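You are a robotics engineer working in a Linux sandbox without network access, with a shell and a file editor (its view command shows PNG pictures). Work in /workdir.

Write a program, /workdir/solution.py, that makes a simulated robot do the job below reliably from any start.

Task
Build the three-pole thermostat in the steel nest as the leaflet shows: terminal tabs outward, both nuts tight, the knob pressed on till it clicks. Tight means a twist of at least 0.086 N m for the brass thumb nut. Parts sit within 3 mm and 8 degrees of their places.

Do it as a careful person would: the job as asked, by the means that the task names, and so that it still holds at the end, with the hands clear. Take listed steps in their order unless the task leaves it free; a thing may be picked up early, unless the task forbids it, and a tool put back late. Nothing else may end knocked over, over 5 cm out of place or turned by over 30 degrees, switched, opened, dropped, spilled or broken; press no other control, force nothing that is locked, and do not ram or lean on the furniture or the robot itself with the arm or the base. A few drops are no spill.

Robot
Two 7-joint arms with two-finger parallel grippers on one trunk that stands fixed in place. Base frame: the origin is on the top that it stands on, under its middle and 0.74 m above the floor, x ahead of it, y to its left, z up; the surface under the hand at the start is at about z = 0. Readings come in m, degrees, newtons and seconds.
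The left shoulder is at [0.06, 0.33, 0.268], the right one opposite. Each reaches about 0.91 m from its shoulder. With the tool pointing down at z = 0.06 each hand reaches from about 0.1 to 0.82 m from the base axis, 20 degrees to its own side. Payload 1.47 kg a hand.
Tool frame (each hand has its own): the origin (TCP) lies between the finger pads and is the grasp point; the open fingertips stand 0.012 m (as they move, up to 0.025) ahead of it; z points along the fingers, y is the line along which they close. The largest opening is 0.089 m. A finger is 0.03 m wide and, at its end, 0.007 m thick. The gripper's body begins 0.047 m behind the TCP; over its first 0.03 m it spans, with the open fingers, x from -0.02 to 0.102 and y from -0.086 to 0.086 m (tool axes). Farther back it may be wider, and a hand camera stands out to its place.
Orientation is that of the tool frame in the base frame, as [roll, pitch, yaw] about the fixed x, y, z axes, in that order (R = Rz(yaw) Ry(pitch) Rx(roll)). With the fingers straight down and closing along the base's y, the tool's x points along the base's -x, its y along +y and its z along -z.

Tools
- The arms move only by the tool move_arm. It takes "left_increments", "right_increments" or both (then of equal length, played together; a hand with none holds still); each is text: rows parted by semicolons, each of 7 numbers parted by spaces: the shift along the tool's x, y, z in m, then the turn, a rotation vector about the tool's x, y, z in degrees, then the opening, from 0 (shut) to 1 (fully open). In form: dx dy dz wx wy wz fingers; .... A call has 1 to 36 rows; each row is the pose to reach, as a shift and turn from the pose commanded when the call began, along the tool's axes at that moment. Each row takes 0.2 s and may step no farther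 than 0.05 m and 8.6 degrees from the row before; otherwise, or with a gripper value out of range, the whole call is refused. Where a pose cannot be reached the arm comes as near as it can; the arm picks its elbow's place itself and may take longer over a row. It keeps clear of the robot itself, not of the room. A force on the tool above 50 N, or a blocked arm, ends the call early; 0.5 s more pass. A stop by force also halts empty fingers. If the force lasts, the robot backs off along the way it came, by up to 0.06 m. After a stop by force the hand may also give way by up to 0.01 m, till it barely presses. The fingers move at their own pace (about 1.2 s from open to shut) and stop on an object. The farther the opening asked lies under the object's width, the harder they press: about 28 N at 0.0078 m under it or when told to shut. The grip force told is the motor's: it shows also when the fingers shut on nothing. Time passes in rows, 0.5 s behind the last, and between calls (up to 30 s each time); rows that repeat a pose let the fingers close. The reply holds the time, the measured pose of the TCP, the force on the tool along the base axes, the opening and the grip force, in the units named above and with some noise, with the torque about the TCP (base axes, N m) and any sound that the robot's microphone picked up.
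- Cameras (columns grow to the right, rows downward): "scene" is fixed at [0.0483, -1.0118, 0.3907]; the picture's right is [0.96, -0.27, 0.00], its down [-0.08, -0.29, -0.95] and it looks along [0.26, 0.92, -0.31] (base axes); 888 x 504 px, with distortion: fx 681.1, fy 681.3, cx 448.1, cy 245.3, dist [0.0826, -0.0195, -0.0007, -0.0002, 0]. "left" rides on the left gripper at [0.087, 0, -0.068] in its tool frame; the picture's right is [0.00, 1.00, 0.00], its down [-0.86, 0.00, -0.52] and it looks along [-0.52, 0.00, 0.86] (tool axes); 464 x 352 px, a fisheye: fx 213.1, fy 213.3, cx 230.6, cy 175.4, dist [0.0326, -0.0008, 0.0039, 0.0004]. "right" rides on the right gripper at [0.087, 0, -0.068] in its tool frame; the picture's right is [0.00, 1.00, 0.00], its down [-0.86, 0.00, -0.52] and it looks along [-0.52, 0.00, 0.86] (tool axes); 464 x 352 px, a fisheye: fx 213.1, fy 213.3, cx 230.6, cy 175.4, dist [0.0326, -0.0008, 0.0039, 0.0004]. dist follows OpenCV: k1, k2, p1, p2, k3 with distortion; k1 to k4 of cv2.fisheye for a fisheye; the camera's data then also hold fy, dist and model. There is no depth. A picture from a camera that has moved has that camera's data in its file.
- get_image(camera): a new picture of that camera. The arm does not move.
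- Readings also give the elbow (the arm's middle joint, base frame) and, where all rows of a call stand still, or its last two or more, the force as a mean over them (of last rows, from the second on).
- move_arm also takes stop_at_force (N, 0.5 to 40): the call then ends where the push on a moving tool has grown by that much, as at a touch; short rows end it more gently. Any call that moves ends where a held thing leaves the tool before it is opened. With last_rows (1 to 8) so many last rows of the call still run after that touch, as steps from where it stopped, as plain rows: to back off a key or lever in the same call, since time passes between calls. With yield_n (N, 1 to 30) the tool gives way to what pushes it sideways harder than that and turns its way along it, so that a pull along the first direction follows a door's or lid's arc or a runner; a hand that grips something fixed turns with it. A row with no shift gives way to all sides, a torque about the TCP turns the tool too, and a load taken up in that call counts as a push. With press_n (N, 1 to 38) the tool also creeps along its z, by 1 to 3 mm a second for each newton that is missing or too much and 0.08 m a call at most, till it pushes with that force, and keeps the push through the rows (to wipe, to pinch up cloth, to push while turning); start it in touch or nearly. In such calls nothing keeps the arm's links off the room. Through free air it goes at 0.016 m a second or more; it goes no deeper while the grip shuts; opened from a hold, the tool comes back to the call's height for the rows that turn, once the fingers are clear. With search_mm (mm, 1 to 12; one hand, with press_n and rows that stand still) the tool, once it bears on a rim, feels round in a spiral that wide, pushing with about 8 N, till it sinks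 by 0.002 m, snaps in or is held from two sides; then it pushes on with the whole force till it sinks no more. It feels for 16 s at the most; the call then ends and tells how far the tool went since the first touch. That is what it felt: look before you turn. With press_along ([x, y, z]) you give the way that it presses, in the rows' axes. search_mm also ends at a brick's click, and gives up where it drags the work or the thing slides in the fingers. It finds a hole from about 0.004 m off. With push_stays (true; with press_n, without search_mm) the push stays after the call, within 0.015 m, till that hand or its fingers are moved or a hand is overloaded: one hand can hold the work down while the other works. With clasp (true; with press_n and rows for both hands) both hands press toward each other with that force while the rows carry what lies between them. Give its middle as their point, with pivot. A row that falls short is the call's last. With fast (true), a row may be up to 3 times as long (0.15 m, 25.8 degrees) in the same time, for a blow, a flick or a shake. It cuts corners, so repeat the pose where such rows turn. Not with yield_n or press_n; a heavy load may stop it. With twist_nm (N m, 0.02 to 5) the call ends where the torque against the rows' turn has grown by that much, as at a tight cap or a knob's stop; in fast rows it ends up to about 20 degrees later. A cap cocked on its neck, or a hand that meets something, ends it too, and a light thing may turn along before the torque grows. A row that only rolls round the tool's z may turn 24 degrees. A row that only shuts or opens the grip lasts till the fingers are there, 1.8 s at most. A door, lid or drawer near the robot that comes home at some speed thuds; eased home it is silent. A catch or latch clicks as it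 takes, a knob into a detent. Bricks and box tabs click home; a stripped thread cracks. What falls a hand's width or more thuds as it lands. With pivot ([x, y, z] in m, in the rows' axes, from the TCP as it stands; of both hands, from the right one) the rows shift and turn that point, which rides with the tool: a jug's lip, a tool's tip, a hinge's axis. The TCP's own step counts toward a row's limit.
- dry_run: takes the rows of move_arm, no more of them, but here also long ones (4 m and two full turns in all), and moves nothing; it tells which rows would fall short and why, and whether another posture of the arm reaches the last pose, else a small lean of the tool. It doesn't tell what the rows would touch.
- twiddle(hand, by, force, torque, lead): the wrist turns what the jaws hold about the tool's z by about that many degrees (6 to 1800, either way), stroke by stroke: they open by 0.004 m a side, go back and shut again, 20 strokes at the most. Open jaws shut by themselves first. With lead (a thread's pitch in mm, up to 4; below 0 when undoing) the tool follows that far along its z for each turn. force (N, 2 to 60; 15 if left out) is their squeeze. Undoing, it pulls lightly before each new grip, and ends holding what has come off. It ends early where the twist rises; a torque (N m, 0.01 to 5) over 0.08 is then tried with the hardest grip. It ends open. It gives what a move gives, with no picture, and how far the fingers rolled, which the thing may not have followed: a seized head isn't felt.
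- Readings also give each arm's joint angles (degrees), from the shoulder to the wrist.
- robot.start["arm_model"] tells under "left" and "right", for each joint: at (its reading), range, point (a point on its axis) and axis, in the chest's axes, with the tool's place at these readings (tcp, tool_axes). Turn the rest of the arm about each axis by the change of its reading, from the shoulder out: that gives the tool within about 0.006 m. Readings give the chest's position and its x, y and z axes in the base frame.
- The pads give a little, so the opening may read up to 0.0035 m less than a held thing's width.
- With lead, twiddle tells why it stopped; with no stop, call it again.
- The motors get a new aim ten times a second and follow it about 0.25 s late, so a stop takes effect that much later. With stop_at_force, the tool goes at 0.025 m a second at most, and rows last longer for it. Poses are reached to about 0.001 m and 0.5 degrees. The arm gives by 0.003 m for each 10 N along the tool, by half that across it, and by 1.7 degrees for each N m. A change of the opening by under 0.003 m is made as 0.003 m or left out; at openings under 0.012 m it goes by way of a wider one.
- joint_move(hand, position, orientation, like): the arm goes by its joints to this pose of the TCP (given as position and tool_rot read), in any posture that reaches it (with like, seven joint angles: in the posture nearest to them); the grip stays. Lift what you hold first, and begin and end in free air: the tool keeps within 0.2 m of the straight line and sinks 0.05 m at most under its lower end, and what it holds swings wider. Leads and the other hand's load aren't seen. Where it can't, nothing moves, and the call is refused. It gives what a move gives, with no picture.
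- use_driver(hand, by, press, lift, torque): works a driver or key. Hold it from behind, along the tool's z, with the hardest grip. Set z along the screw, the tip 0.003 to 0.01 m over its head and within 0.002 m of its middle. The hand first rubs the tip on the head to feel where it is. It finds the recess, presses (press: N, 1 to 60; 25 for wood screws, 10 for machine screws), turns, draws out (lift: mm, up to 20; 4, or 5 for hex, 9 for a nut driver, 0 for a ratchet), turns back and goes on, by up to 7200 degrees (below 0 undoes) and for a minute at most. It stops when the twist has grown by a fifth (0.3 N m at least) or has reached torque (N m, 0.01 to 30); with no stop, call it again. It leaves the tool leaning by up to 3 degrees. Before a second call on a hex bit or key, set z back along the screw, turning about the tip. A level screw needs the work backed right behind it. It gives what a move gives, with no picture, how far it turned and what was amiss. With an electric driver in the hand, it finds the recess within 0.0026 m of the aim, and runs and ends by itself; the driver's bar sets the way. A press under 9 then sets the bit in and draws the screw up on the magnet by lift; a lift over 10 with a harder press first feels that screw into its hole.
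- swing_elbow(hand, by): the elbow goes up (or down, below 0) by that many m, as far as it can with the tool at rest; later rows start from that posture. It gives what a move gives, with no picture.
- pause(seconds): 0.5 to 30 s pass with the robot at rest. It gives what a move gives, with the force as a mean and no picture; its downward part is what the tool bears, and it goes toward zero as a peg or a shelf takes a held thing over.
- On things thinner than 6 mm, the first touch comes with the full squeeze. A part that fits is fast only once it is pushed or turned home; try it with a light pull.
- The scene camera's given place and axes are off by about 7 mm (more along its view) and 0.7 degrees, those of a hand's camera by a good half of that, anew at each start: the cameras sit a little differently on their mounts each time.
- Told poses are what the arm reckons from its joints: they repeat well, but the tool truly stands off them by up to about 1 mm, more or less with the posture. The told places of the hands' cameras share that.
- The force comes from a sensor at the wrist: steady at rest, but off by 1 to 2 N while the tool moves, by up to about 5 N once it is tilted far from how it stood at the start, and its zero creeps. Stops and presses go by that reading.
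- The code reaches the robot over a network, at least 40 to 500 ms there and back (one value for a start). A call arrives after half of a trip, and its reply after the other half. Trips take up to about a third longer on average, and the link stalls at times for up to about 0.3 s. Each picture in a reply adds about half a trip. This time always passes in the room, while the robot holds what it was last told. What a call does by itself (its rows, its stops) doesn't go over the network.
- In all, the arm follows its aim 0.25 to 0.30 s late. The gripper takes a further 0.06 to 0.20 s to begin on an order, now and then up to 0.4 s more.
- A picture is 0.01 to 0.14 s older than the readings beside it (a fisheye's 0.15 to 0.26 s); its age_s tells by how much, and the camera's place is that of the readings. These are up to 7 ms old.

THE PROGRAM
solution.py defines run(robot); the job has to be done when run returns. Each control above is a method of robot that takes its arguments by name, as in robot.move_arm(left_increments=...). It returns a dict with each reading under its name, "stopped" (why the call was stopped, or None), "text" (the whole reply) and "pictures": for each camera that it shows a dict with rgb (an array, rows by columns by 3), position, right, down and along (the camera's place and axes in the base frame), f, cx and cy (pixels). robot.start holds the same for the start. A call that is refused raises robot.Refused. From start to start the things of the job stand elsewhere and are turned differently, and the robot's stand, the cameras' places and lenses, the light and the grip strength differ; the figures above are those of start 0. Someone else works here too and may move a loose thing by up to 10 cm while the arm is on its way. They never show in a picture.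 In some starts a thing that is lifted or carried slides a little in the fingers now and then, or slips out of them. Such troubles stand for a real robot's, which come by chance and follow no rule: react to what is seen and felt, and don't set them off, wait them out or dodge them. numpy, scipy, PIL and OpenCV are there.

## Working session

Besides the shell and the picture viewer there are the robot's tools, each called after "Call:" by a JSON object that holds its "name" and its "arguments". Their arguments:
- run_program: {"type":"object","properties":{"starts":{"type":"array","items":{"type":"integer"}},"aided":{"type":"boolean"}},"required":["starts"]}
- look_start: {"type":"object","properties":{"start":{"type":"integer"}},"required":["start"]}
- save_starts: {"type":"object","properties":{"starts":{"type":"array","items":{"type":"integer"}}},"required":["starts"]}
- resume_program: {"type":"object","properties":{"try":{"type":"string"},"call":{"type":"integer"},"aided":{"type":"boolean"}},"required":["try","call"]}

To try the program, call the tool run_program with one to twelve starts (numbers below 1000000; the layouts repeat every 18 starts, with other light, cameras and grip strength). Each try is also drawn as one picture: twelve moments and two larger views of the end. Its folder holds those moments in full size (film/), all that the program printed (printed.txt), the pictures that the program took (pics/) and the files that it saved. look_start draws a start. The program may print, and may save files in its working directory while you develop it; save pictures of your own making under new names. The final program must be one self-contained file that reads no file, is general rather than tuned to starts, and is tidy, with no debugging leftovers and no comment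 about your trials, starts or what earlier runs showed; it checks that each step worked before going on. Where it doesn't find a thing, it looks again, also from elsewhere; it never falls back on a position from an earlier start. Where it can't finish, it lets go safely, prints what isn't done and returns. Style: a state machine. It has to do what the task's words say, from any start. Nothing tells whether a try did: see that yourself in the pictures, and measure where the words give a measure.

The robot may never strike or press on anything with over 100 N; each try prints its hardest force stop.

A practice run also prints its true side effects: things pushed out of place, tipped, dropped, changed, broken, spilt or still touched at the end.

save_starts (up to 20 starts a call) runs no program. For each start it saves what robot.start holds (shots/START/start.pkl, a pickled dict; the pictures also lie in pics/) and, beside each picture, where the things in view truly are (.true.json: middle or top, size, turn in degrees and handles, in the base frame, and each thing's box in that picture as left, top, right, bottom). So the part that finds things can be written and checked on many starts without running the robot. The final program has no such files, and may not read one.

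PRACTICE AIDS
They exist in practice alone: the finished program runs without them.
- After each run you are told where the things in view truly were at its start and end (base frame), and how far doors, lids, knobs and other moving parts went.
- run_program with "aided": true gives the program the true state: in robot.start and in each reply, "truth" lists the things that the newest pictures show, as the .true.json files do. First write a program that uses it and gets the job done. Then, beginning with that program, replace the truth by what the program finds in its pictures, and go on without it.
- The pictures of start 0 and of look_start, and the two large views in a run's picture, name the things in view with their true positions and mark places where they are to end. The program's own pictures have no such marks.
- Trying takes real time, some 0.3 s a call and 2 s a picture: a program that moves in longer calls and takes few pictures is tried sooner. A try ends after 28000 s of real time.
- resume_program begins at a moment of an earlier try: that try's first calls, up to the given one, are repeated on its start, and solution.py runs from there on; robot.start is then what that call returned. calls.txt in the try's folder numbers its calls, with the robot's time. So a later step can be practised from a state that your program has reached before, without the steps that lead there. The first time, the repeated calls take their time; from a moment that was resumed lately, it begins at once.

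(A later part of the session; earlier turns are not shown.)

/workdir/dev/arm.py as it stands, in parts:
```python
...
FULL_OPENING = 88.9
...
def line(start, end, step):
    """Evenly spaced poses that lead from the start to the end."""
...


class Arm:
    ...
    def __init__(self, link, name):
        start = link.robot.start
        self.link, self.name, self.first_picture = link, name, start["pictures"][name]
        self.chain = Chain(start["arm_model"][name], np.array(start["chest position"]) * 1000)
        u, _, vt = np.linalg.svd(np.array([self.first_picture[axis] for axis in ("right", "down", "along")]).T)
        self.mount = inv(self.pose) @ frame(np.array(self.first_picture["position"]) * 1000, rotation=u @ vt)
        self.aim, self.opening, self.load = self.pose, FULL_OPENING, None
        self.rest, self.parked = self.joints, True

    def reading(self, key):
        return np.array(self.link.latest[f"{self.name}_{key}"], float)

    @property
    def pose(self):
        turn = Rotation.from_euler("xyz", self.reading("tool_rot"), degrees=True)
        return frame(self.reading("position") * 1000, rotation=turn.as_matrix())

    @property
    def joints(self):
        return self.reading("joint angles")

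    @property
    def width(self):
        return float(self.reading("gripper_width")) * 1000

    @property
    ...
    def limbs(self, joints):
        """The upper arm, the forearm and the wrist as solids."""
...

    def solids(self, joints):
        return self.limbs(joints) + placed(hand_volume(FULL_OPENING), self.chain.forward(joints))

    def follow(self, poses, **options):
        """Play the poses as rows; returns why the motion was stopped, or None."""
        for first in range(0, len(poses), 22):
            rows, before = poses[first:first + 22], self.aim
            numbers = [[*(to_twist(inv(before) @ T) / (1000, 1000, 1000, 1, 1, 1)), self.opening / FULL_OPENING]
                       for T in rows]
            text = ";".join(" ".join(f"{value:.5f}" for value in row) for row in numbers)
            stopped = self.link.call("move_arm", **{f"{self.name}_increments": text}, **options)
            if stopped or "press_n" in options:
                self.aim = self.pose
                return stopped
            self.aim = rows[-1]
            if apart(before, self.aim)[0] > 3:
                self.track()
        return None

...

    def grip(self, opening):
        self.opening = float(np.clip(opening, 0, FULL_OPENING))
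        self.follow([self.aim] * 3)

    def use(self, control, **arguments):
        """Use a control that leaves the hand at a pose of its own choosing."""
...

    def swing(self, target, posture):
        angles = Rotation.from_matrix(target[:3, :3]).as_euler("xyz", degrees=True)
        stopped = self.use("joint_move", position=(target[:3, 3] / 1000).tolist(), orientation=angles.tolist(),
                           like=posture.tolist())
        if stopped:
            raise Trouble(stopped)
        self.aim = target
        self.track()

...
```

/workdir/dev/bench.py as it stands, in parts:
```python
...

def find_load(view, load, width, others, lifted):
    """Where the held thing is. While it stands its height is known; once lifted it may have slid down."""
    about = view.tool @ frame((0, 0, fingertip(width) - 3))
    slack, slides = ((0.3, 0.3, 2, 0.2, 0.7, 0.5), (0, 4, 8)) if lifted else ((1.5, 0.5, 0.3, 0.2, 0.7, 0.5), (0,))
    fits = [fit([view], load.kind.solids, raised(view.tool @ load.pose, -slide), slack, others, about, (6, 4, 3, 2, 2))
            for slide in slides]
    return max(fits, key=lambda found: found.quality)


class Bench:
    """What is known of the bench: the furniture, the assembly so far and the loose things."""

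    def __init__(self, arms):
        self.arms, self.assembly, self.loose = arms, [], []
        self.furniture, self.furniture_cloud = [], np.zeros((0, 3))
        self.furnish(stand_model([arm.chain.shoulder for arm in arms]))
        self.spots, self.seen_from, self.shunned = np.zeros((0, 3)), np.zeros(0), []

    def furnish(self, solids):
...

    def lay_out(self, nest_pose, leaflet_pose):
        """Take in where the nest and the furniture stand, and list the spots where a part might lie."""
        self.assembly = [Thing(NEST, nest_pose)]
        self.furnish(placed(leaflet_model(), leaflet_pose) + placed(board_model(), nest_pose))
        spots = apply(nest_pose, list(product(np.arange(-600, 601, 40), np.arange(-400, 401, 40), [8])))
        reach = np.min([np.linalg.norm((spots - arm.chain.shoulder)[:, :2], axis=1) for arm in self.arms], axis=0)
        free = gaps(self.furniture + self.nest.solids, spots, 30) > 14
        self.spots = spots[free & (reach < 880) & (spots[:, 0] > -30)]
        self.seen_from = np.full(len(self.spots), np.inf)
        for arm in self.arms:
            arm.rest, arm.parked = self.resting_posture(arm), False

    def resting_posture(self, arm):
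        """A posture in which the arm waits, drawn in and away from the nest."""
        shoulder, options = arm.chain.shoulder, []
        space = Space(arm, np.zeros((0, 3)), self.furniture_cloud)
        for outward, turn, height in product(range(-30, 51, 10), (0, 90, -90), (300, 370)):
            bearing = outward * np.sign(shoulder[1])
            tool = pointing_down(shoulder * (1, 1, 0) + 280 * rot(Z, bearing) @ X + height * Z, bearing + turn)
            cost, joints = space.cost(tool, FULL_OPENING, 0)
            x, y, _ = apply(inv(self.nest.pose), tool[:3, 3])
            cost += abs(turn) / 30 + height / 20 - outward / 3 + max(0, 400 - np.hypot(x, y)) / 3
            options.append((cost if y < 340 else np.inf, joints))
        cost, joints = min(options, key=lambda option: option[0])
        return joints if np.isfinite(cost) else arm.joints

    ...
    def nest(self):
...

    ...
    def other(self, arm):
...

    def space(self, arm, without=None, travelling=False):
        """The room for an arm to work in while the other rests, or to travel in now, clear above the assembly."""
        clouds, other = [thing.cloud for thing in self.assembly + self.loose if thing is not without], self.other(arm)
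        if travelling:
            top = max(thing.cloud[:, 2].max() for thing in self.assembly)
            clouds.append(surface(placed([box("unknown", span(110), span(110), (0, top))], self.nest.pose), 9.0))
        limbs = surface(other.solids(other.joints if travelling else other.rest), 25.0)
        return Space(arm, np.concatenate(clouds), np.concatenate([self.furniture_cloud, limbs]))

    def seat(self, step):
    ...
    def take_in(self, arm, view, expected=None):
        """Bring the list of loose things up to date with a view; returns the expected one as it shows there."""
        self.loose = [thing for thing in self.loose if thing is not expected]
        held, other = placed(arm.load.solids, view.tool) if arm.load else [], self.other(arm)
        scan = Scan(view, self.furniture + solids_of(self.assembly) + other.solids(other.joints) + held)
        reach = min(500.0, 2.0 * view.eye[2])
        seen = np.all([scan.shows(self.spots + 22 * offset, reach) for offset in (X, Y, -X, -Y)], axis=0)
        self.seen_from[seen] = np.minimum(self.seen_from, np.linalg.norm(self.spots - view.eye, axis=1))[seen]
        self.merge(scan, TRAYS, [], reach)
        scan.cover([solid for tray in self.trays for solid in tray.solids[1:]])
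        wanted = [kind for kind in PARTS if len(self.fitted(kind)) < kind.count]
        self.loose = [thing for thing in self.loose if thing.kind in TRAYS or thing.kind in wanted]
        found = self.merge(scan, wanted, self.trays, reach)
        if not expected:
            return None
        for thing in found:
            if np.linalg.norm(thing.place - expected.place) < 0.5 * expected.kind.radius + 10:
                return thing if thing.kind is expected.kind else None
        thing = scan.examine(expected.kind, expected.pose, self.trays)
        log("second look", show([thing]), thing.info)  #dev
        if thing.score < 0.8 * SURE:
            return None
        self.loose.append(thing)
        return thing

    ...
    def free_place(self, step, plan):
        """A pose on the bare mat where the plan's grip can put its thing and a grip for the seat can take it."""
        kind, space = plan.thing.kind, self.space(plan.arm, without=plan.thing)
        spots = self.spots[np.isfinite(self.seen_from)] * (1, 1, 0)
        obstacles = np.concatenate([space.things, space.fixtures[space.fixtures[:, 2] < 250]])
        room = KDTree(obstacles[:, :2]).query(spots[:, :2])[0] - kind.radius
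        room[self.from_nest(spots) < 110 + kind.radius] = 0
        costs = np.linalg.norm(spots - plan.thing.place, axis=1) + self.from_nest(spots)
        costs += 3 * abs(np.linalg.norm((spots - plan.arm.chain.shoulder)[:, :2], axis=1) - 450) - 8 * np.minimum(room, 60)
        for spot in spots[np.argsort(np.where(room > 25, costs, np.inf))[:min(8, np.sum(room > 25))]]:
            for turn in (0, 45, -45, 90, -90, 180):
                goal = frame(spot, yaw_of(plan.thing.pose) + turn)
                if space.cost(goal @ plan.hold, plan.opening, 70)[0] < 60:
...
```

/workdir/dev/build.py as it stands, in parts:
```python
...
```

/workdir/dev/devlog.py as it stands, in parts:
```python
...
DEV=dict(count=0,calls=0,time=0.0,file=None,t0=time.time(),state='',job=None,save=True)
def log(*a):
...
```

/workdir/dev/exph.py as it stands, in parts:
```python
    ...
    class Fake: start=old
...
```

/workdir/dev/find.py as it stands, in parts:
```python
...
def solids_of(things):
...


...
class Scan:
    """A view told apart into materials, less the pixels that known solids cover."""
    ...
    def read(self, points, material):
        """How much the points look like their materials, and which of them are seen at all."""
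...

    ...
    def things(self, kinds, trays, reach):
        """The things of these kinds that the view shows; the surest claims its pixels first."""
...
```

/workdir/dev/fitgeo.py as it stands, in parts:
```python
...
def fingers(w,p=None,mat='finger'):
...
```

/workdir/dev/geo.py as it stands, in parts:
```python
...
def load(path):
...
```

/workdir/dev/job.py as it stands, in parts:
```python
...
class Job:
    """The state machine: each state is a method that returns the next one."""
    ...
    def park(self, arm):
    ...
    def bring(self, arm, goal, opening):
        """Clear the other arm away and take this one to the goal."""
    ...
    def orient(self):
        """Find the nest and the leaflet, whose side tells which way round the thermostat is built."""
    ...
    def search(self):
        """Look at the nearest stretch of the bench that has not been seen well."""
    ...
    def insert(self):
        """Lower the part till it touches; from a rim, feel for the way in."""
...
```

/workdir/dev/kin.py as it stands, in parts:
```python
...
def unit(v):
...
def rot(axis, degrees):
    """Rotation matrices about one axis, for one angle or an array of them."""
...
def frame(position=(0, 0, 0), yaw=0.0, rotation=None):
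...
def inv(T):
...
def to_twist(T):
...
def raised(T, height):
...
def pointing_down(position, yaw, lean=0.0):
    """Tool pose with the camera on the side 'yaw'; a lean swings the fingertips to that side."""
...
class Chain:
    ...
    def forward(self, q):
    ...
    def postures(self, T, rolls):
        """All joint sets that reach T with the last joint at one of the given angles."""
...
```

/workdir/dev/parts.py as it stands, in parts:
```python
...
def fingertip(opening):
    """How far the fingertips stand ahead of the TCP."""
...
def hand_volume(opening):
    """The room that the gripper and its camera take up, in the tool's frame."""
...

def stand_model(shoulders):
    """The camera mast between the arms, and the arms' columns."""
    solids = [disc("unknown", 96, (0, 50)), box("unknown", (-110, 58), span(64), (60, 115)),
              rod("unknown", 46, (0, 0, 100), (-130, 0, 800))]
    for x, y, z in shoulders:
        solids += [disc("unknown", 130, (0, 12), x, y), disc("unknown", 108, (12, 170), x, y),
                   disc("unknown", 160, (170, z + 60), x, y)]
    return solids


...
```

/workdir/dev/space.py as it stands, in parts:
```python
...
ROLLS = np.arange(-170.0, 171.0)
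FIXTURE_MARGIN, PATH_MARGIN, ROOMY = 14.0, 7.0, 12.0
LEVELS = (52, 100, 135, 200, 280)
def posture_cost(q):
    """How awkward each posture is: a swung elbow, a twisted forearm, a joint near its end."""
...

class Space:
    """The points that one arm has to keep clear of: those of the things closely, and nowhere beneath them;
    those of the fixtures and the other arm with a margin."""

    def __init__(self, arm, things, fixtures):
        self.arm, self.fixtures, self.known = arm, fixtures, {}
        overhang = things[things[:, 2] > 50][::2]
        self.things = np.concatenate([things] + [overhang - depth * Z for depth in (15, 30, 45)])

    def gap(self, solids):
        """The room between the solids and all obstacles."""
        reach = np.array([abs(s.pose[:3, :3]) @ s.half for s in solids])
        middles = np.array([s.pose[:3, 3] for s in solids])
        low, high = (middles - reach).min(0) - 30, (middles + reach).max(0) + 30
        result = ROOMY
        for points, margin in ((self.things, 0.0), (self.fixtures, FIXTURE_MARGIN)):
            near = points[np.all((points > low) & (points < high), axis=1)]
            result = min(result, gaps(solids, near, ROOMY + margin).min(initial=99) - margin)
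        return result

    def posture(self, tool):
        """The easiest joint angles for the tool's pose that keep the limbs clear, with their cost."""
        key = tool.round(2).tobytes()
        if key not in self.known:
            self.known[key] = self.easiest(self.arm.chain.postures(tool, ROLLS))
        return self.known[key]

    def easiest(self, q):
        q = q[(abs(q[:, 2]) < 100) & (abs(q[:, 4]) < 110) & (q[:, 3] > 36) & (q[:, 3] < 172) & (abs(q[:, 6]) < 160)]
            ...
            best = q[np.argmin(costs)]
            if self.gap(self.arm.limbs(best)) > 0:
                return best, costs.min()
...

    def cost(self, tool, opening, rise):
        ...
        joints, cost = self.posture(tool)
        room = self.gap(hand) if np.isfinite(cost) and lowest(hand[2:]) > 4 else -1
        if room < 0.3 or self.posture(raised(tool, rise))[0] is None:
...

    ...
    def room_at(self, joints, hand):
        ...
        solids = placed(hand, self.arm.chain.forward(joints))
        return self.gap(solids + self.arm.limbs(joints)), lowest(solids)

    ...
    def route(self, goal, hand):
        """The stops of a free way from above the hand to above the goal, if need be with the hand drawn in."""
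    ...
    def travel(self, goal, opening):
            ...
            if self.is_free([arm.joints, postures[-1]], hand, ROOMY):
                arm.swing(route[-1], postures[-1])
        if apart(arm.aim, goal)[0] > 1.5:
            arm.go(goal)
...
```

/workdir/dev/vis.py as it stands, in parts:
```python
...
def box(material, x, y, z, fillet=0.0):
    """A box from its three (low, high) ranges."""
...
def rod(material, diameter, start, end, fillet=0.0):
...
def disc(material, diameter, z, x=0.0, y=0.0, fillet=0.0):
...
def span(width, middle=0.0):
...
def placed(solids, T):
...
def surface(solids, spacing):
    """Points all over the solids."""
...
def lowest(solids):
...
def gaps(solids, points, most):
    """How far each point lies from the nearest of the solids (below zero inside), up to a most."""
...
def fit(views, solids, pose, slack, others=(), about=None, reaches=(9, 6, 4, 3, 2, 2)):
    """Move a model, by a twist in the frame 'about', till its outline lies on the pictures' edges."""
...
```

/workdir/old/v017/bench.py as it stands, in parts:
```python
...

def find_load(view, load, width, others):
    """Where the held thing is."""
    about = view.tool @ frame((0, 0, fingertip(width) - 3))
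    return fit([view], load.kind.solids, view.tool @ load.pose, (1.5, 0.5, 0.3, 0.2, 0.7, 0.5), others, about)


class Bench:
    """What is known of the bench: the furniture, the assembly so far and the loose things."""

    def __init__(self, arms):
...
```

```bash
cd /workdir/dev; cat > xself.py <<'E'
from job import *
def rows_text(arm, poses):
    return ";".join(" ".join(f"{v:.5f}" for v in [*(to_twist(inv(arm.aim) @ T) / (1000, 1000, 1000, 1, 1, 1)), 0.34]) for T in poses)
def run(robot):
    DEV["file"] = open("log.txt", "w")
    job = Job(robot); DEV["job"] = job
    job.orient(); left, right = job.arms
    job.park(left); job.park(right)
    out = []
    S = np.array([60, -330, 0.])
    def probe(arm, tag):
        for bearing in (45, 80):
            for z in (20, 90, 170):
                for yaw in (bearing, bearing + 90, bearing - 90, bearing + 180):
                    for lean in (0, 25, -25):
                        poses = [pointing_down(S + r * rot(Z, bearing) @ X + z * Z, yaw, lean) for r in range(300, 79, -10)]
                        first = line(arm.aim, poses[0], 1000.0)
                        first = first[len(first) // 3::len(first) // 3 + 1] + first[-1:]
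                        try:
                            r = robot.dry_run(**{arm.name + "_increments": rows_text(arm, first + poses)})
                            out.append((tag, bearing, z, yaw, lean, len(first), r["text"], arm.joints, job.bench.other(arm).joints))
                        except robot.Refused as e:
                            out.append((tag, bearing, z, yaw, lean, len(first), "REFUSED " + str(e), arm.joints, None))
    job.bring(left, pointing_down((300, -60, 200), 90), 30)
    probe(left, "other")
    job.bring(right, pointing_down((280, -130, 200), 90), 30)
    probe(right, "own")
    pickle.dump(out, open("self.pkl", "wb"))
    print(out[0][6]); print(out[-1][6])
E
python build.py exp xself
```

```text
(no output)
```

Call:
{"name": "run_program", "arguments": {"starts": [0]}}

```text
start 0: the program ran to its end; ended at 117 s after 155 calls; force stops 0; side effects: none; picture: runs/021_start0/film.png
truly, at the start (base frame, m): ceramic switch body middle [0.222, 0.233, 0.036], turned -124.0 degrees; brass terminal middle [0.195, 0.076, 0.013], turned -107.0 degrees; brass terminal middle [0.185, 0.032, 0.013], turned -102.0 degrees; brass terminal middle [0.176, -0.011, 0.013], turned -97.0 degrees; brass terminal middle [0.24, 0.065, 0.013], turned -107.0 degrees; brass terminal middle [0.23, 0.022, 0.013], turned -102.0 degrees; brass terminal middle [0.221, -0.021, 0.013], turned -97.0 degrees; contact bridge middle [0.404, 0.064, 0.02], turned -59.0 degrees; contact bridge middle [0.425, 0.025, 0.02], turned -63.0 degrees; contact bridge middle [0.445, -0.013, 0.02], turned -67.0 degrees; pusher yoke middle [0.222, -0.238, 0.005], turned 136.0 degrees; sensor capsule middle [0.492, -0.486, 0.008], turned -2.0 degrees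; spindle bracket middle [0.331, -0.487, 0.016], turned -163.0 degrees; brass thumb nut middle [0.334, -0.254, 0.005], turned 84.0 degrees; brass thumb nut middle [0.395, -0.363, 0.005], turned 162.0 degrees; dial knob middle [0.413, -0.23, 0.01], turned 33.0 degrees
truly, at the end (base frame, m): ceramic switch body middle [0.222, 0.233, 0.036], turned -124.0 degrees; brass terminal middle [0.195, 0.076, 0.013], turned -107.0 degrees; brass terminal middle [0.185, 0.032, 0.013], turned -102.0 degrees; brass terminal middle [0.176, -0.011, 0.013], turned -97.0 degrees; brass terminal middle [0.24, 0.065, 0.013], turned -107.0 degrees; brass terminal middle [0.23, 0.022, 0.013], turned -102.0 degrees; brass terminal middle [0.221, -0.021, 0.013], turned -97.0 degrees; contact bridge middle [0.404, 0.064, 0.02], turned -59.0 degrees; contact bridge middle [0.425, 0.025, 0.02], turned -63.0 degrees; contact bridge middle [0.445, -0.013, 0.02], turned -67.0 degrees; pusher yoke middle [0.222, -0.238, 0.005], turned 136.0 degrees; sensor capsule middle [0.492, -0.486, 0.008], turned -2.0 degrees; spindle bracket middle [0.331, -0.487, 0.016], turned -163.0 degrees; brass thumb nut middle [0.334, -0.254, 0.005], turned 84.0 degrees; brass thumb nut middle [0.395, -0.363, 0.005], turned 162.0 degrees; dial knob middle [0.413, -0.23, 0.01], turned 33.0 degrees
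left hand would fall short: row 17, 18, 19, 20, 21, 22, 23, 24, 25, 26 (row 17: the arm would meet the other arm; short by 0.004 m and 0.0 degrees; no clear posture reaches the last pose from here)
right hand would fall short: row 13, 14, 15, 16, 17, 18, 19, 20, 21, 22, 23, 24, 25, 26 (row 13: joint 2, 4 at its end (1 is at the shoulder); short by 0.011 m and 0.0 degrees; no clear posture reaches the last pose from here)
```

```bash
cd /workdir/dev; cat > /tmp/selfan.py <<'E'
import sys; sys.path.insert(0,'/workdir/dev')
from tools import *
from job import *
import re,fake
out=pickle.load(open('/workdir/runs/021_start0/self.pkl','rb'))
r=fake.Fake(0); j=Job(r); L,R=j.arms
S=np.array([60,-330,0.])
cur=None
for tag,b,z,yaw,lean,n,text,q,qo in out:
    m=re.search(r'\(row (\d+): (.*?);',text)
    rr=300-10*(int(m.group(1))-1-n) if m else None
    why=m.group(2)[:22].replace('the arm would meet ','') if m else text[:20]
    s=''
    if m and rr<=300:
        T=pointing_down(S+rr*rot(Z,b)@X+z*Z,yaw,lean)
        arm=L if tag=='other' else R
        Q=arm.chain.postures(T,ROLLS); Q=Q[(abs(Q[:,2])<100)&(abs(Q[:,4])<110)]
        hand=placed(hand_volume(30),T)
        col=surface(stand_model([L.chain.shoulder,R.chain.shoulder]),10)
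        s='h%3.0f'%gaps(hand,col,200).min()
        if len(Q):
            qq=Q[np.argmin(posture_cost(Q))]; s+=' l%3.0f'%gaps(arm.limbs(qq)[1:],col,200).min()
        else: s+=' l --'
    key=(tag,b,z,yaw-b)
    if key!=cur: print(); print(tag,b,z,'%4d'%(yaw-b),end=' '); cur=key
    print('| %3d r%s %-10s %s'%(lean,rr,why[:10],s),end=' ')
E
python /tmp/selfan.py
```

```text
other 45 20    0 |   0 r170 the        h 42 l 29 |  25 r280 the        h 51 l 68 | -25 r80 the        h -2 l 14 
other 45 20   90 |   0 r200 the        h 58 l 62 |  25 r200 the        h 60 l 66 | -25 r210 the        h 65 l 69 
other 45 20  -90 |   0 r170 the        h 28 l 29 |  25 r130 the        h -1 l 23 | -25 r140 the        h  3 l 10 
other 45 20  180 |   0 r320 the         |  25 r320 the         | -25 r320 the         
other 45 90    0 |   0 r170 the        h 42 l 29 |  25 r260 the        h 31 l 51 | -25 r110 the        h 26 l 34 
other 45 90   90 |   0 r210 the        h 68 l 68 |  25 r200 the        h 58 l 67 | -25 r210 the        h 68 l 94 
other 45 90  -90 |   0 r180 the        h 38 l 39 |  25 r150 the        h  8 l 40 | -25 r130 the        h-10 l  1 
other 45 90  180 |   0 r320 the         |  25 r320 the         | -25 r320 the         
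other 45 170    0 |   0 r190 the        h 62 l 50 |  25 r230 the        h 21 l 22 | -25 r150 the        h 48 l 74 
other 45 170   90 |   0 r210 the        h 68 l 69 |  25 r180 the        h 38 l 48 | -25 r200 the        h 58 l 85 
other 45 170  -90 |   0 r180 the        h 38 l 40 |  25 r180 the        h 38 l 69 | -25 r170 the        h 28 l 38 
other 45 170  180 |   0 r320 the         |  25 r320 the         | -25 r320 the         
other 80 20    0 |   0 r170 the        h 41 l 18 |  25 r260 the        h 24 l 21 | -25 rNone every row   
other 80 20   90 |   0 r320 the         |  25 r320 the         | -25 r320 joint 7 at  
other 80 20  -90 |   0 r170 the        h 28 l 32 |  25 r310 the         | -25 r130 the        h -2 l  6 
other 80 20  180 |   0 r320 the         |  25 r320 the         | -25 r330 the         
other 80 90    0 |   0 r180 the        h 43 l 40 |  25 r290 the        h -4 l 44 | -25 r90 the        h  7 l  4 
other 80 90   90 |   0 r320 the         |  25 r320 the         | -25 r320 joint 7 at  
other 80 90  -90 |   0 r180 the        h 38 l 40 |  25 r160 the        h 18 l-12 | -25 r160 the        h 18 l 34 
other 80 90  180 |   0 r320 the         |  25 r320 the         | -25 r330 the         
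other 80 170    0 |   0 r190 the        h 62 l 52 |  25 r270 the        h 48 l 50 | -25 r140 the        h 39 l 35 
other 80 170   90 |   0 r320 the         |  25 r320 the         | -25 r320 joint 2, 7  
other 80 170  -90 |   0 r190 the        h 48 l 52 |  25 r190 the        h 48 l -7 | -25 r180 the        h 38 l 55 
other 80 170  180 |   0 r320 the         |  25 r320 the         | -25 r330 the         
own 45 20    0 |   0 r170 joint 4 at h 42 l -0 |  25 r220 the        h -5 l -- | -25 r80 the        h -2 l-22 
own 45 20   90 |   0 r170 joint 4 at h 28 l  0 |  25 r140 the        h  3 l  8 | -25 r130 joint 4 at h -1 l -1 
own 45 20  -90 |   0 r170 joint 4 at h 28 l  1 |  25 r140 the        h  3 l  8 | -25 r140 the        h  3 l  5 
own 45 20  180 |   0 r170 joint 4 at h 12 l  0 |  25 r120 the        h -6 l -0 | -25 r210 the        h-14 l -- 
own 45 90    0 |   0 r140 joint 2, 4 h 12 l -- |  25 r270 the        h 41 l -8 | -25 r100 the        h 17 l-29 
own 45 90   90 |   0 r140 joint 2, 4 h -2 l -- |  25 r120 the        h-18 l -- | -25 r120 the        h-18 l-34 
own 45 90  -90 |   0 r140 joint 2, 4 h -2 l -- |  25 r120 the        h-18 l -- | -25 r130 the        h-10 l-40 
own 45 90  180 |   0 r170 the        h-14 l-32 |  25 r120 the        h-18 l -2 | -25 r280 the        h 51 l  1 
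own 45 170    0 |   0 r120 the        h -8 l-33 |  25 r210 joint 2, 4 h  3 l -- | -25 r80 the        h -6 l -8 
own 45 170   90 |   0 r120 the        h-22 l-33 |  25 r120 the        h-18 l-24 | -25 r120 the        h-18 l-24 
own 45 170  -90 |   0 r120 the        h-22 l-33 |  25 r120 the        h-18 l-24 | -25 r120 the        h-18 l-24 
own 45 170  180 |   0 r170 the        h-14 l -2 |  25 r130 the        h-17 l 35 | -25 r210 joint 2, 4 h-11 l -- 
own 80 20    0 |   0 r170 joint 4 at h 41 l  1 |  25 r220 the        h -5 l -- | -25 rNone every row   
own 80 20   90 |   0 r310 the         |  25 r130 joint 4 at h -2 l  0 | -25 r320 the         
own 80 20  -90 |   0 r180 the        h 38 l 11 |  25 r310 the         | -25 r130 joint 4 at h -2 l -2 
own 80 20  180 |   0 r170 joint 4 at h 12 l  1 |  25 r150 the        h 22 l 21 | -25 r220 the        h -5 l -- 
own 80 90    0 |   0 r140 joint 2, 4 h 12 l -- |  25 r270 the        h 11 l -8 | -25 r90 the        h  7 l-34 
own 80 90   90 |   0 r140 joint 2, 4 h -2 l -- |  25 r120 the        h-18 l -- | -25 r310 the         
own 80 90  -90 |   0 r140 joint 2, 4 h -2 l -- |  25 r120 the        h-17 l -- | -25 r120 the        h-18 l-27 
own 80 90  180 |   0 r170 the        h-14 l-32 |  25 r120 the        h-18 l -2 | -25 r280 the        h  1 l  1 
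own 80 170    0 |   0 r130 the        h  2 l-31 |  25 r210 joint 2, 4 h  3 l -- | -25 r80 the        h -6 l -8 
own 80 170   90 |   0 r120 the        h-22 l-32 |  25 r120 the        h-18 l-24 | -25 r310 the         
own 80 170  -90 |   0 r130 the        h-12 l-31 |  25 r130 the        h-10 l-18 | -25 r130 the        h-10 l-17 
own 80 170  180 |   0 r170 the        h-14 l -2 |  25 r130 the        h-17 l 35 | -25 r210 joint 2, 4 h-11 l -- 
```

```bash
cd /workdir; grep -h "twiddle" runs/018_start[1258]/log.txt runs/020_start0/log.txt | sed 's/^.*twiddle//' | cut -c1-330 | sed 's/z [0-9.]* F \[[^]]*\]//' | awk '!s[substr($0,60,90)]++' | head -14; for f in runs/018_start[1267]/log.txt; do grep -h -E "push |heard" $f | tail -4 | cut -c1-130; done; grep -h "heard" runs/0[12]*/log.txt | grep -o "heard[^']*" | sort | uniq -c
```

```text
 {'by': 1800, 'lead': 0.8, 'torque': 0.14}  w 24.1 ['fingers rolled: 1060.0', 'strokes: 7']
 {'by': 1800, 'lead': 0.8, 'torque': 0.14}  w 24.1 ['fingers rolled: 900.0', 'strokes: 6']
 {'by': 1800, 'lead': 0.8, 'torque': 0.14}  w 24.1 ['fingers rolled: 212.0', 'strokes: 4', 'stopped: the twist at the wrist rose to the torque asked for']
 {'by': 1800, 'lead': 0.8, 'torque': 0.14}  w 24.8 ['fingers rolled: 1190.0', 'strokes: 7']
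 {'by': 1800, 'lead': 0.8, 'torque': 0.14}  w 24.8 ['fingers rolled: 910.0', 'strokes: 6']
 {'by': 1800, 'lead': 0.8, 'torque': 0.14}  w 24.8 ['fingers rolled: 84.0', 'strokes: 3', 'stopped: the twist at the wrist rose to the torque asked for']
 {'by': 1800, 'lead': 0.8, 'torque': 0.14}  w 24.1 ['fingers rolled: 1110.0', 'strokes: 7']
 {'by': 1800, 'lead': 0.8, 'torque': 0.14}  w 24.1 ['fingers rolled: 148.0', 'strokes: 3', 'stopped: the twist at the wrist rose to the torque asked for']
 {'by': 1800, 'lead': 0.8, 'torque': 0.14}  w 24.8 ['fingers rolled: 920.0', 'strokes: 6']
 {'by': 1800, 'lead': 0.8, 'torque': 0.14}  w 24.8 ['fingers rolled: 1080.0', 'strokes: 7']
 {'by': 1800, 'lead': 0.8, 'torque': 0.14}  w 24.1 ['fingers rolled: 183.0', 'strokes: 4', 'stopped: the twist at the wrist rose to the torque asked for']
 {'by': 1800, 'lead': 0.8, 'torque': 0.14}  w 0.0 ['fingers rolled: 150.0', 'strokes: 2', 'stopped: the grip shut on nothing']
 {'by': 1800, 'lead': 0.8, 'torque': 0.14}  w 24.0 ['fingers rolled: 1050.0', 'strokes: 7']
 {'by': 1800, 'lead': 0.8, 'torque': 0.14}  w 24.0 ['fingers rolled: 363.0', 'strokes: 5', 'stopped: the twist at the wrist rose to the torque asked for']
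 371 1167.7 push 12 [-2.3  2.3  8.1] [ 0.46 -0.95  1.2 ]
 372 1169.7 push 22 [-3.9  4.6 17.5] [ 0.76 -1.25  1.1 ]
 373 1171.7       ~ move_arm {} z 131.1 F [-7.4, 8.7, 27.1] w 0.0 ['heard: snap']
 373 1171.7 push 31 [-6.4  8.1 26.7] [ 0.66 -1.25  0.2 ]
 353 1080.9 push 12 [-3.1 -2.1  8.6] [ 0.98 -0.07  1.08]
 354 1082.8 push 22 [-4.3 -3.1 17.7] [1.38 0.13 0.98]
 355 1084.8       ~ move_arm {} z 131.2 F [-6.6, -5.7, 26.9] w 0.0 ['heard: snap']
 355 1084.8 push 31 [-7.1 -4.9 25.8] [ 1.88  0.13 -0.22]
 384 1187.9 push 22 [-2.3  5.2 16.4] [ 0.64 -0.63  1.23]
 385 1189.9 push 31 [-3.1  6.9 23.4] [ 0.84 -0.53  1.03]
 386 1191.9       ~ move_arm {} z 131.2 F [-4.5, 10.6, 30.3] w 0.0 ['heard: snap']
 386 1191.9 push 37 [-5.  10.1 30.4] [ 0.84 -0.63  0.23]
 350 1025.2 push 22 [-6.9 -3.2 20.5] [0.84 1.33 1.45]
 351 1026.9 push 31 [-8.2 -5.  29. ] [0.84 1.43 1.15]
 352 1028.6       ~ move_arm {} z 131.2 F [-7.0, -4.1, 33.1] w 0.0 ['heard: snap']
 352 1028.6 push 37 [-7.  -3.5 32.1] [0.74 1.33 0.25]
      6 heard: snap
      1 heard: thud
```

```bash
cd /workdir; python - <<'E'
import re,glob,collections,numpy as np
rows=collections.defaultdict(list); reg=[]; held=collections.defaultdict(list)
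for f in sorted(glob.glob('runs/01[678]_start*/log.txt')):
    for l in open(f):
        m=re.search(r'== (\w+) (.*)',l)
        if m: state=m.group(1); step=re.sub(r' \d','',m.group(2).strip())
        m=re.search(r'seated \[(.*?)\] ([\d.]+) (\d+)',l)
        if m: rows[step].append([float(x) for x in m.group(1).split()]+[float(m.group(2)),int(m.group(3))])
        m=re.search(r'held \[(.*?)\] ([\d.]+) (\d+)',l)
        if m and state=='align': held[step].append([float(x) for x in m.group(1).split()]+[float(m.group(2)),int(m.group(3))])
        m=re.search(r'register \[(.*?)\] ([\d.]+) (\d+)',l)
        if m: reg.append([float(x) for x in m.group(1).split()]+[float(m.group(2))])
np.set_printoptions(precision=2,suppress=True,linewidth=200)
for k,v in rows.items():
    v=np.array(v); print('%-12s'%k,len(v),'z',np.percentile(v[:,2],[0,5,50,95,100]),'q',np.percentile(v[:,6],[0,5,50]),'n',np.percentile(v[:,7],[0,50]))
for k,v in held.items():
    v=np.array(v); print('held %-12s'%k,len(v),'x',np.percentile(v[:,0],[0,50,100]),'q',np.percentile(v[:,6],[0,5,50]),'n',np.percentile(v[:,7],[0,50]))
reg=np.array(reg); print(np.percentile(reg,[0,5,50,95,100],axis=0))
E
```

```text
switch body  13 z [-0.38 -0.33 -0.09  0.24  0.38] q [0.92 0.93 0.96] n [420. 443.]
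terminal     75 z [-0.82 -0.49  0.32  1.4   1.87] q [0.69 0.79 0.88] n [24. 44.]
bridge       31 z [-0.54 -0.42  0.17  0.68  1.16] q [0.58 0.6  0.73] n [31. 70.]
yoke         10 z [-0.03 -0.02  0.24  0.38  0.42] q [0.95 0.95 0.97] n [197. 211.]
capsule      10 z [-0.07 -0.01  0.3   0.73  0.9 ] q [0.8  0.8  0.84] n [379. 405.]
bracket      10 z [0.26 0.27 0.71 1.17 1.27] q [0.9  0.91 0.95] n [130.  152.5]
nut          15 z [-0.21 -0.2   0.31  0.93  1.18] q [0.72 0.83 0.92] n [42. 59.]
knob         6 z [-0.64 -0.61 -0.12  0.15  0.19] q [0.94 0.94 0.96] n [88. 90.]
held switch body  14 x [-1.01  0.01  0.71] q [0.8  0.87 0.93] n [482.  526.5]
held terminal     76 x [-0.8  -0.07  1.52] q [0.55 0.58 0.78] n [ 9. 26.]
held bridge       38 x [-1.03 -0.03  2.7 ] q [0.57 0.63 0.76] n [11.  50.5]
held yoke         10 x [-0.7   0.04  0.2 ] q [0.77 0.79 0.85] n [164.  203.5]
held capsule      11 x [-0.46  0.18  0.41] q [0.69 0.69 0.76] n [333. 410.]
held bracket      10 x [-0.21  0.6   0.91] q [0.92 0.92 0.94] n [197. 209.]
held nut          24 x [-0.38 -0.06  0.1 ] q [0.47 0.72 0.86] n [25.  40.5]
held knob         6 x [-0.64 -0.2  -0.1 ] q [0.96 0.96 0.97] n [75.  84.5]
[[-1.57 -2.1  -0.45 -0.53 -0.54 -0.44  0.79]
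 [-1.2  -1.32 -0.17 -0.31 -0.28 -0.28  0.83]
 [-0.54 -0.08  0.28 -0.02  0.1  -0.09  0.91]
 [ 1.02  1.39  0.78  0.27  0.39  0.16  1.  ]
 [ 1.31  1.78  1.18  0.67  0.67  0.47  1.  ]]
```

```bash
cd /workdir/dev; mkdir -p ../old/v021; cp *.py ../old/v021/; python - <<'E'
import re
def sub(path, old, new, count=1):
    s=open(path).read()
    assert s.count(old)>=1, (path, old)
    open(path,'w').write(s.replace(old,new) if count==0 else s.replace(old,new,count))

# parts: mast and columns apart
sub('parts.py','''def stand_model(shoulders):
    """The camera mast between the arms, and the arms' columns."""
    solids = [disc("unknown", 96, (0, 50)), box("unknown", (-110, 58), span(64), (60, 115)),
              rod("unknown", 46, (0, 0, 100), (-130, 0, 800))]
    for x, y, z in shoulders:
        solids += [disc("unknown", 130, (0, 12), x, y), disc("unknown", 108, (12, 170), x, y),
                   disc("unknown", 160, (170, z + 60), x, y)]
    return solids
''','''def mast_model():
    """The camera mast between the arms."""
    return [disc("unknown", 96, (0, 50)), box("unknown", (-110, 58), span(64), (60, 115)),
            rod("unknown", 46, (0, 0, 100), (-130, 0, 800))]


def column_model(x, y, z):
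    """The column under a shoulder."""
    return [disc("unknown", 130, (0, 12), x, y), disc("unknown", 108, (12, 170), x, y),
            disc("unknown", 160, (170, z + 60), x, y)]
''')
sub('arm.py','''        self.rest, self.parked = self.joints, True
''','''        self.column, self.rest, self.parked = column_model(*self.chain.shoulder), self.joints, True
''')
sub('arm.py','''        return self.limbs(joints) + placed(hand_volume(FULL_OPENING), self.chain.forward(joints))
''','''        return self.column + self.limbs(joints) + placed(hand_volume(FULL_OPENING), self.chain.forward(joints))
''')
sub('arm.py','''            if stopped or "press_n" in options:
                self.aim = self.pose
                return stopped
''','''            if stopped and "row's line" not in stopped:
                self.aim = self.pose
                return stopped
            if stopped or "press_n" in options:
                way = unit((rows[-1] - before)[:3, 3]) if stopped else before[:3, 2]
                self.aim = frame(way * (way @ (self.pose - before)[:3, 3])) @ before
                return stopped
''')
sub('arm.py','''    def grip(self, opening):''','''    def press(self, force):
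        """Push along the fingers for a moment."""
        self.follow([self.aim] * 4, press_n=force)

    def grip(self, opening):''')

s=open('space.py').read()
a=s.index('class Space:'); b=s.index('    def posture(self, tool):')
s=s[:a]+'''class Space:
    """The points that one arm has to keep clear of: those of the things closely, and nowhere beneath them;
    those of the furniture and the other arm with a margin."""

    def __init__(self, arm, things, furniture, other_arm):
        overhang = things[things[:, 2] > 50][::2]
        self.things = np.concatenate([things] + [overhang - depth * Z for depth in (15, 30, 45)])
        self.obstacles = [(self.things, 0.0), (furniture, FURNITURE_MARGIN), (other_arm, ARM_MARGIN)]
        self.arm, self.column, self.known = arm, surface(arm.column, 18.0), {}

    def gap(self, solids, column_margin):
        """The room between the solids and all obstacles."""
        reach = np.array([abs(s.pose[:3, :3]) @ s.half for s in solids])
        middles = np.array([s.pose[:3, 3] for s in solids])
        low, high, result = (middles - reach).min(0), (middles + reach).max(0), ROOMY
        for points, margin in self.obstacles + [(self.column, column_margin)]:
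            near = points[np.all((points > low - ROOMY - margin) & (points < high + ROOMY + margin), axis=1)]
            if len(near):
                result = min(result, gaps(solids, near, ROOMY + margin).min() - margin)
        return result

    def hand_gap(self, solids):
        return self.gap(solids, 7.0)

    def limb_gap(self, joints):
        return self.gap(self.arm.limbs(joints)[1:], -11.0)

'''+s[b:]
s=s.replace('FIXTURE_MARGIN, PATH_MARGIN, ROOMY = 14.0, 7.0, 12.0','FURNITURE_MARGIN, ARM_MARGIN, PATH_MARGIN, ROOMY = 14.0, 55.0, 7.0, 12.0')
s=s.replace('self.gap(self.arm.limbs(best)) > 0','self.limb_gap(best) > 0').replace('room = self.gap(hand) if','room = self.hand_gap(hand) if')
s=s.replace('return self.gap(solids + self.arm.limbs(joints)), lowest(solids)','return min(self.hand_gap(solids), self.limb_gap(joints)), lowest(solids)')
s=s.replace('return self.gap(self.arm.limbs(joints)[1:], -11.0)','return self.gap(self.arm.limbs(joints), -11.0)')
open('space.py','w').write(s)
sub('space.py','''                arm.swing(route[-1], postures[-1])
''','''                arm.swing(route[-1], postures[-1])
''')
sub('arm.py','''        angles = Rotation.from_matrix(target[:3, :3]).as_euler("xyz", degrees=True)
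        stopped = self.use("joint_move", position=(target[:3, 3] / 1000).tolist(), orientation=angles.tolist(),
                           like=posture.tolist())
        if stopped:
''','''        """Take up a posture at the target, if the robot knows a way there."""
        angles = Rotation.from_matrix(target[:3, :3]).as_euler("xyz", degrees=True)
        try:
            stopped = self.use("joint_move", position=(target[:3, 3] / 1000).tolist(), orientation=angles.tolist(),
                               like=posture.tolist())
        except Trouble:
            return
        if stopped:
''')
sub('bench.py','''        self.furnish(stand_model([arm.chain.shoulder for arm in arms]))
''','''        self.furnish(mast_model())
''')
sub('bench.py','''        free = gaps(self.furniture + self.nest.solids, spots, 30) > 14
''','''        free = gaps(self.fixed_solids, spots, 30) > 14
''')
sub('bench.py','''        space = Space(arm, np.zeros((0, 3)), self.furniture_cloud)
''','''        space = Space(arm, self.nest.cloud, self.furniture_cloud, self.other(arm).chain.shoulder[None])
''')
sub('bench.py','''    @property
    def trays(self):''','''    @property
    def fixed_solids(self):
        return self.furniture + solids_of(self.assembly) + [solid for arm in self.arms for solid in arm.column]

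    @property
    def trays(self):''')
sub('bench.py','''        return Space(arm, np.concatenate(clouds), np.concatenate([self.furniture_cloud, limbs]))
''','''        return Space(arm, np.concatenate(clouds), self.furniture_cloud, limbs)
''')
sub('bench.py','''Scan(view, self.furniture + solids_of(self.assembly) + other.solids(other.joints) + held)''','''Scan(view, self.fixed_solids + other.solids(other.joints) + held)''')
sub('bench.py','''        obstacles = np.concatenate([space.things, space.fixtures[space.fixtures[:, 2] < 250]])
        room = KDTree(obstacles[:, :2]).query(spots[:, :2])[0] - kind.radius
''','''        obstacles = np.concatenate([space.things, surface(self.fixed_solids, 18.0)])
        room = KDTree(obstacles[obstacles[:, 2] < 250, :2]).query(spots[:, :2])[0] - kind.radius
''')
s=open('bench.py').read()
a=s.index('def find_load('); b=s.index('class Bench:')
s=s[:a]+'''def find_load(view, load, width, others):
    """Where the held thing is; it may have slid down in the fingers."""
    about, slack = view.tool @ frame((0, 0, fingertip(width) - 3)), (0.3, 0.3, 2, 0.2, 0.7, 0.5)
    fits = {slide: fit([view], load.kind.solids, raised(view.tool @ load.pose, -slide), slack, others, about, (6, 4, 3, 2, 2))
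            for slide in (0, 4, 8)}
    return fits[max(fits, key=lambda slide: fits[slide].quality - 0.02 * slide)]


'''+s[b:]
open('bench.py','w').write(s)
E
grep -n "limbs" space.py; sed -n '/def limbs/,/def solids/p' arm.py
```

```text
39:        return self.gap(self.arm.limbs(joints), -11.0)
42:        """The easiest joint angles for the tool's pose that keep the limbs clear, with their cost."""
76:        """The room round the hand and the limbs in a posture, and how low the hand reaches."""
    def limbs(self, joints):
        """The upper arm, the forearm and the wrist as solids."""
        links, points = self.chain.links(joints), self.chain.points
        elbow, wrist, flange = (apply(links[j], points[j]) for j in (3, 4, 6))
        shoulder = points[0] + 170 * unit(elbow - points[0])
        return [rod("unknown", 130, shoulder, elbow + 60 * unit(elbow - shoulder)),
                rod("unknown", 140, elbow, wrist + 45 * unit(wrist - elbow)), rod("unknown", 130, wrist, flange)]

    def solids(self, joints):
```

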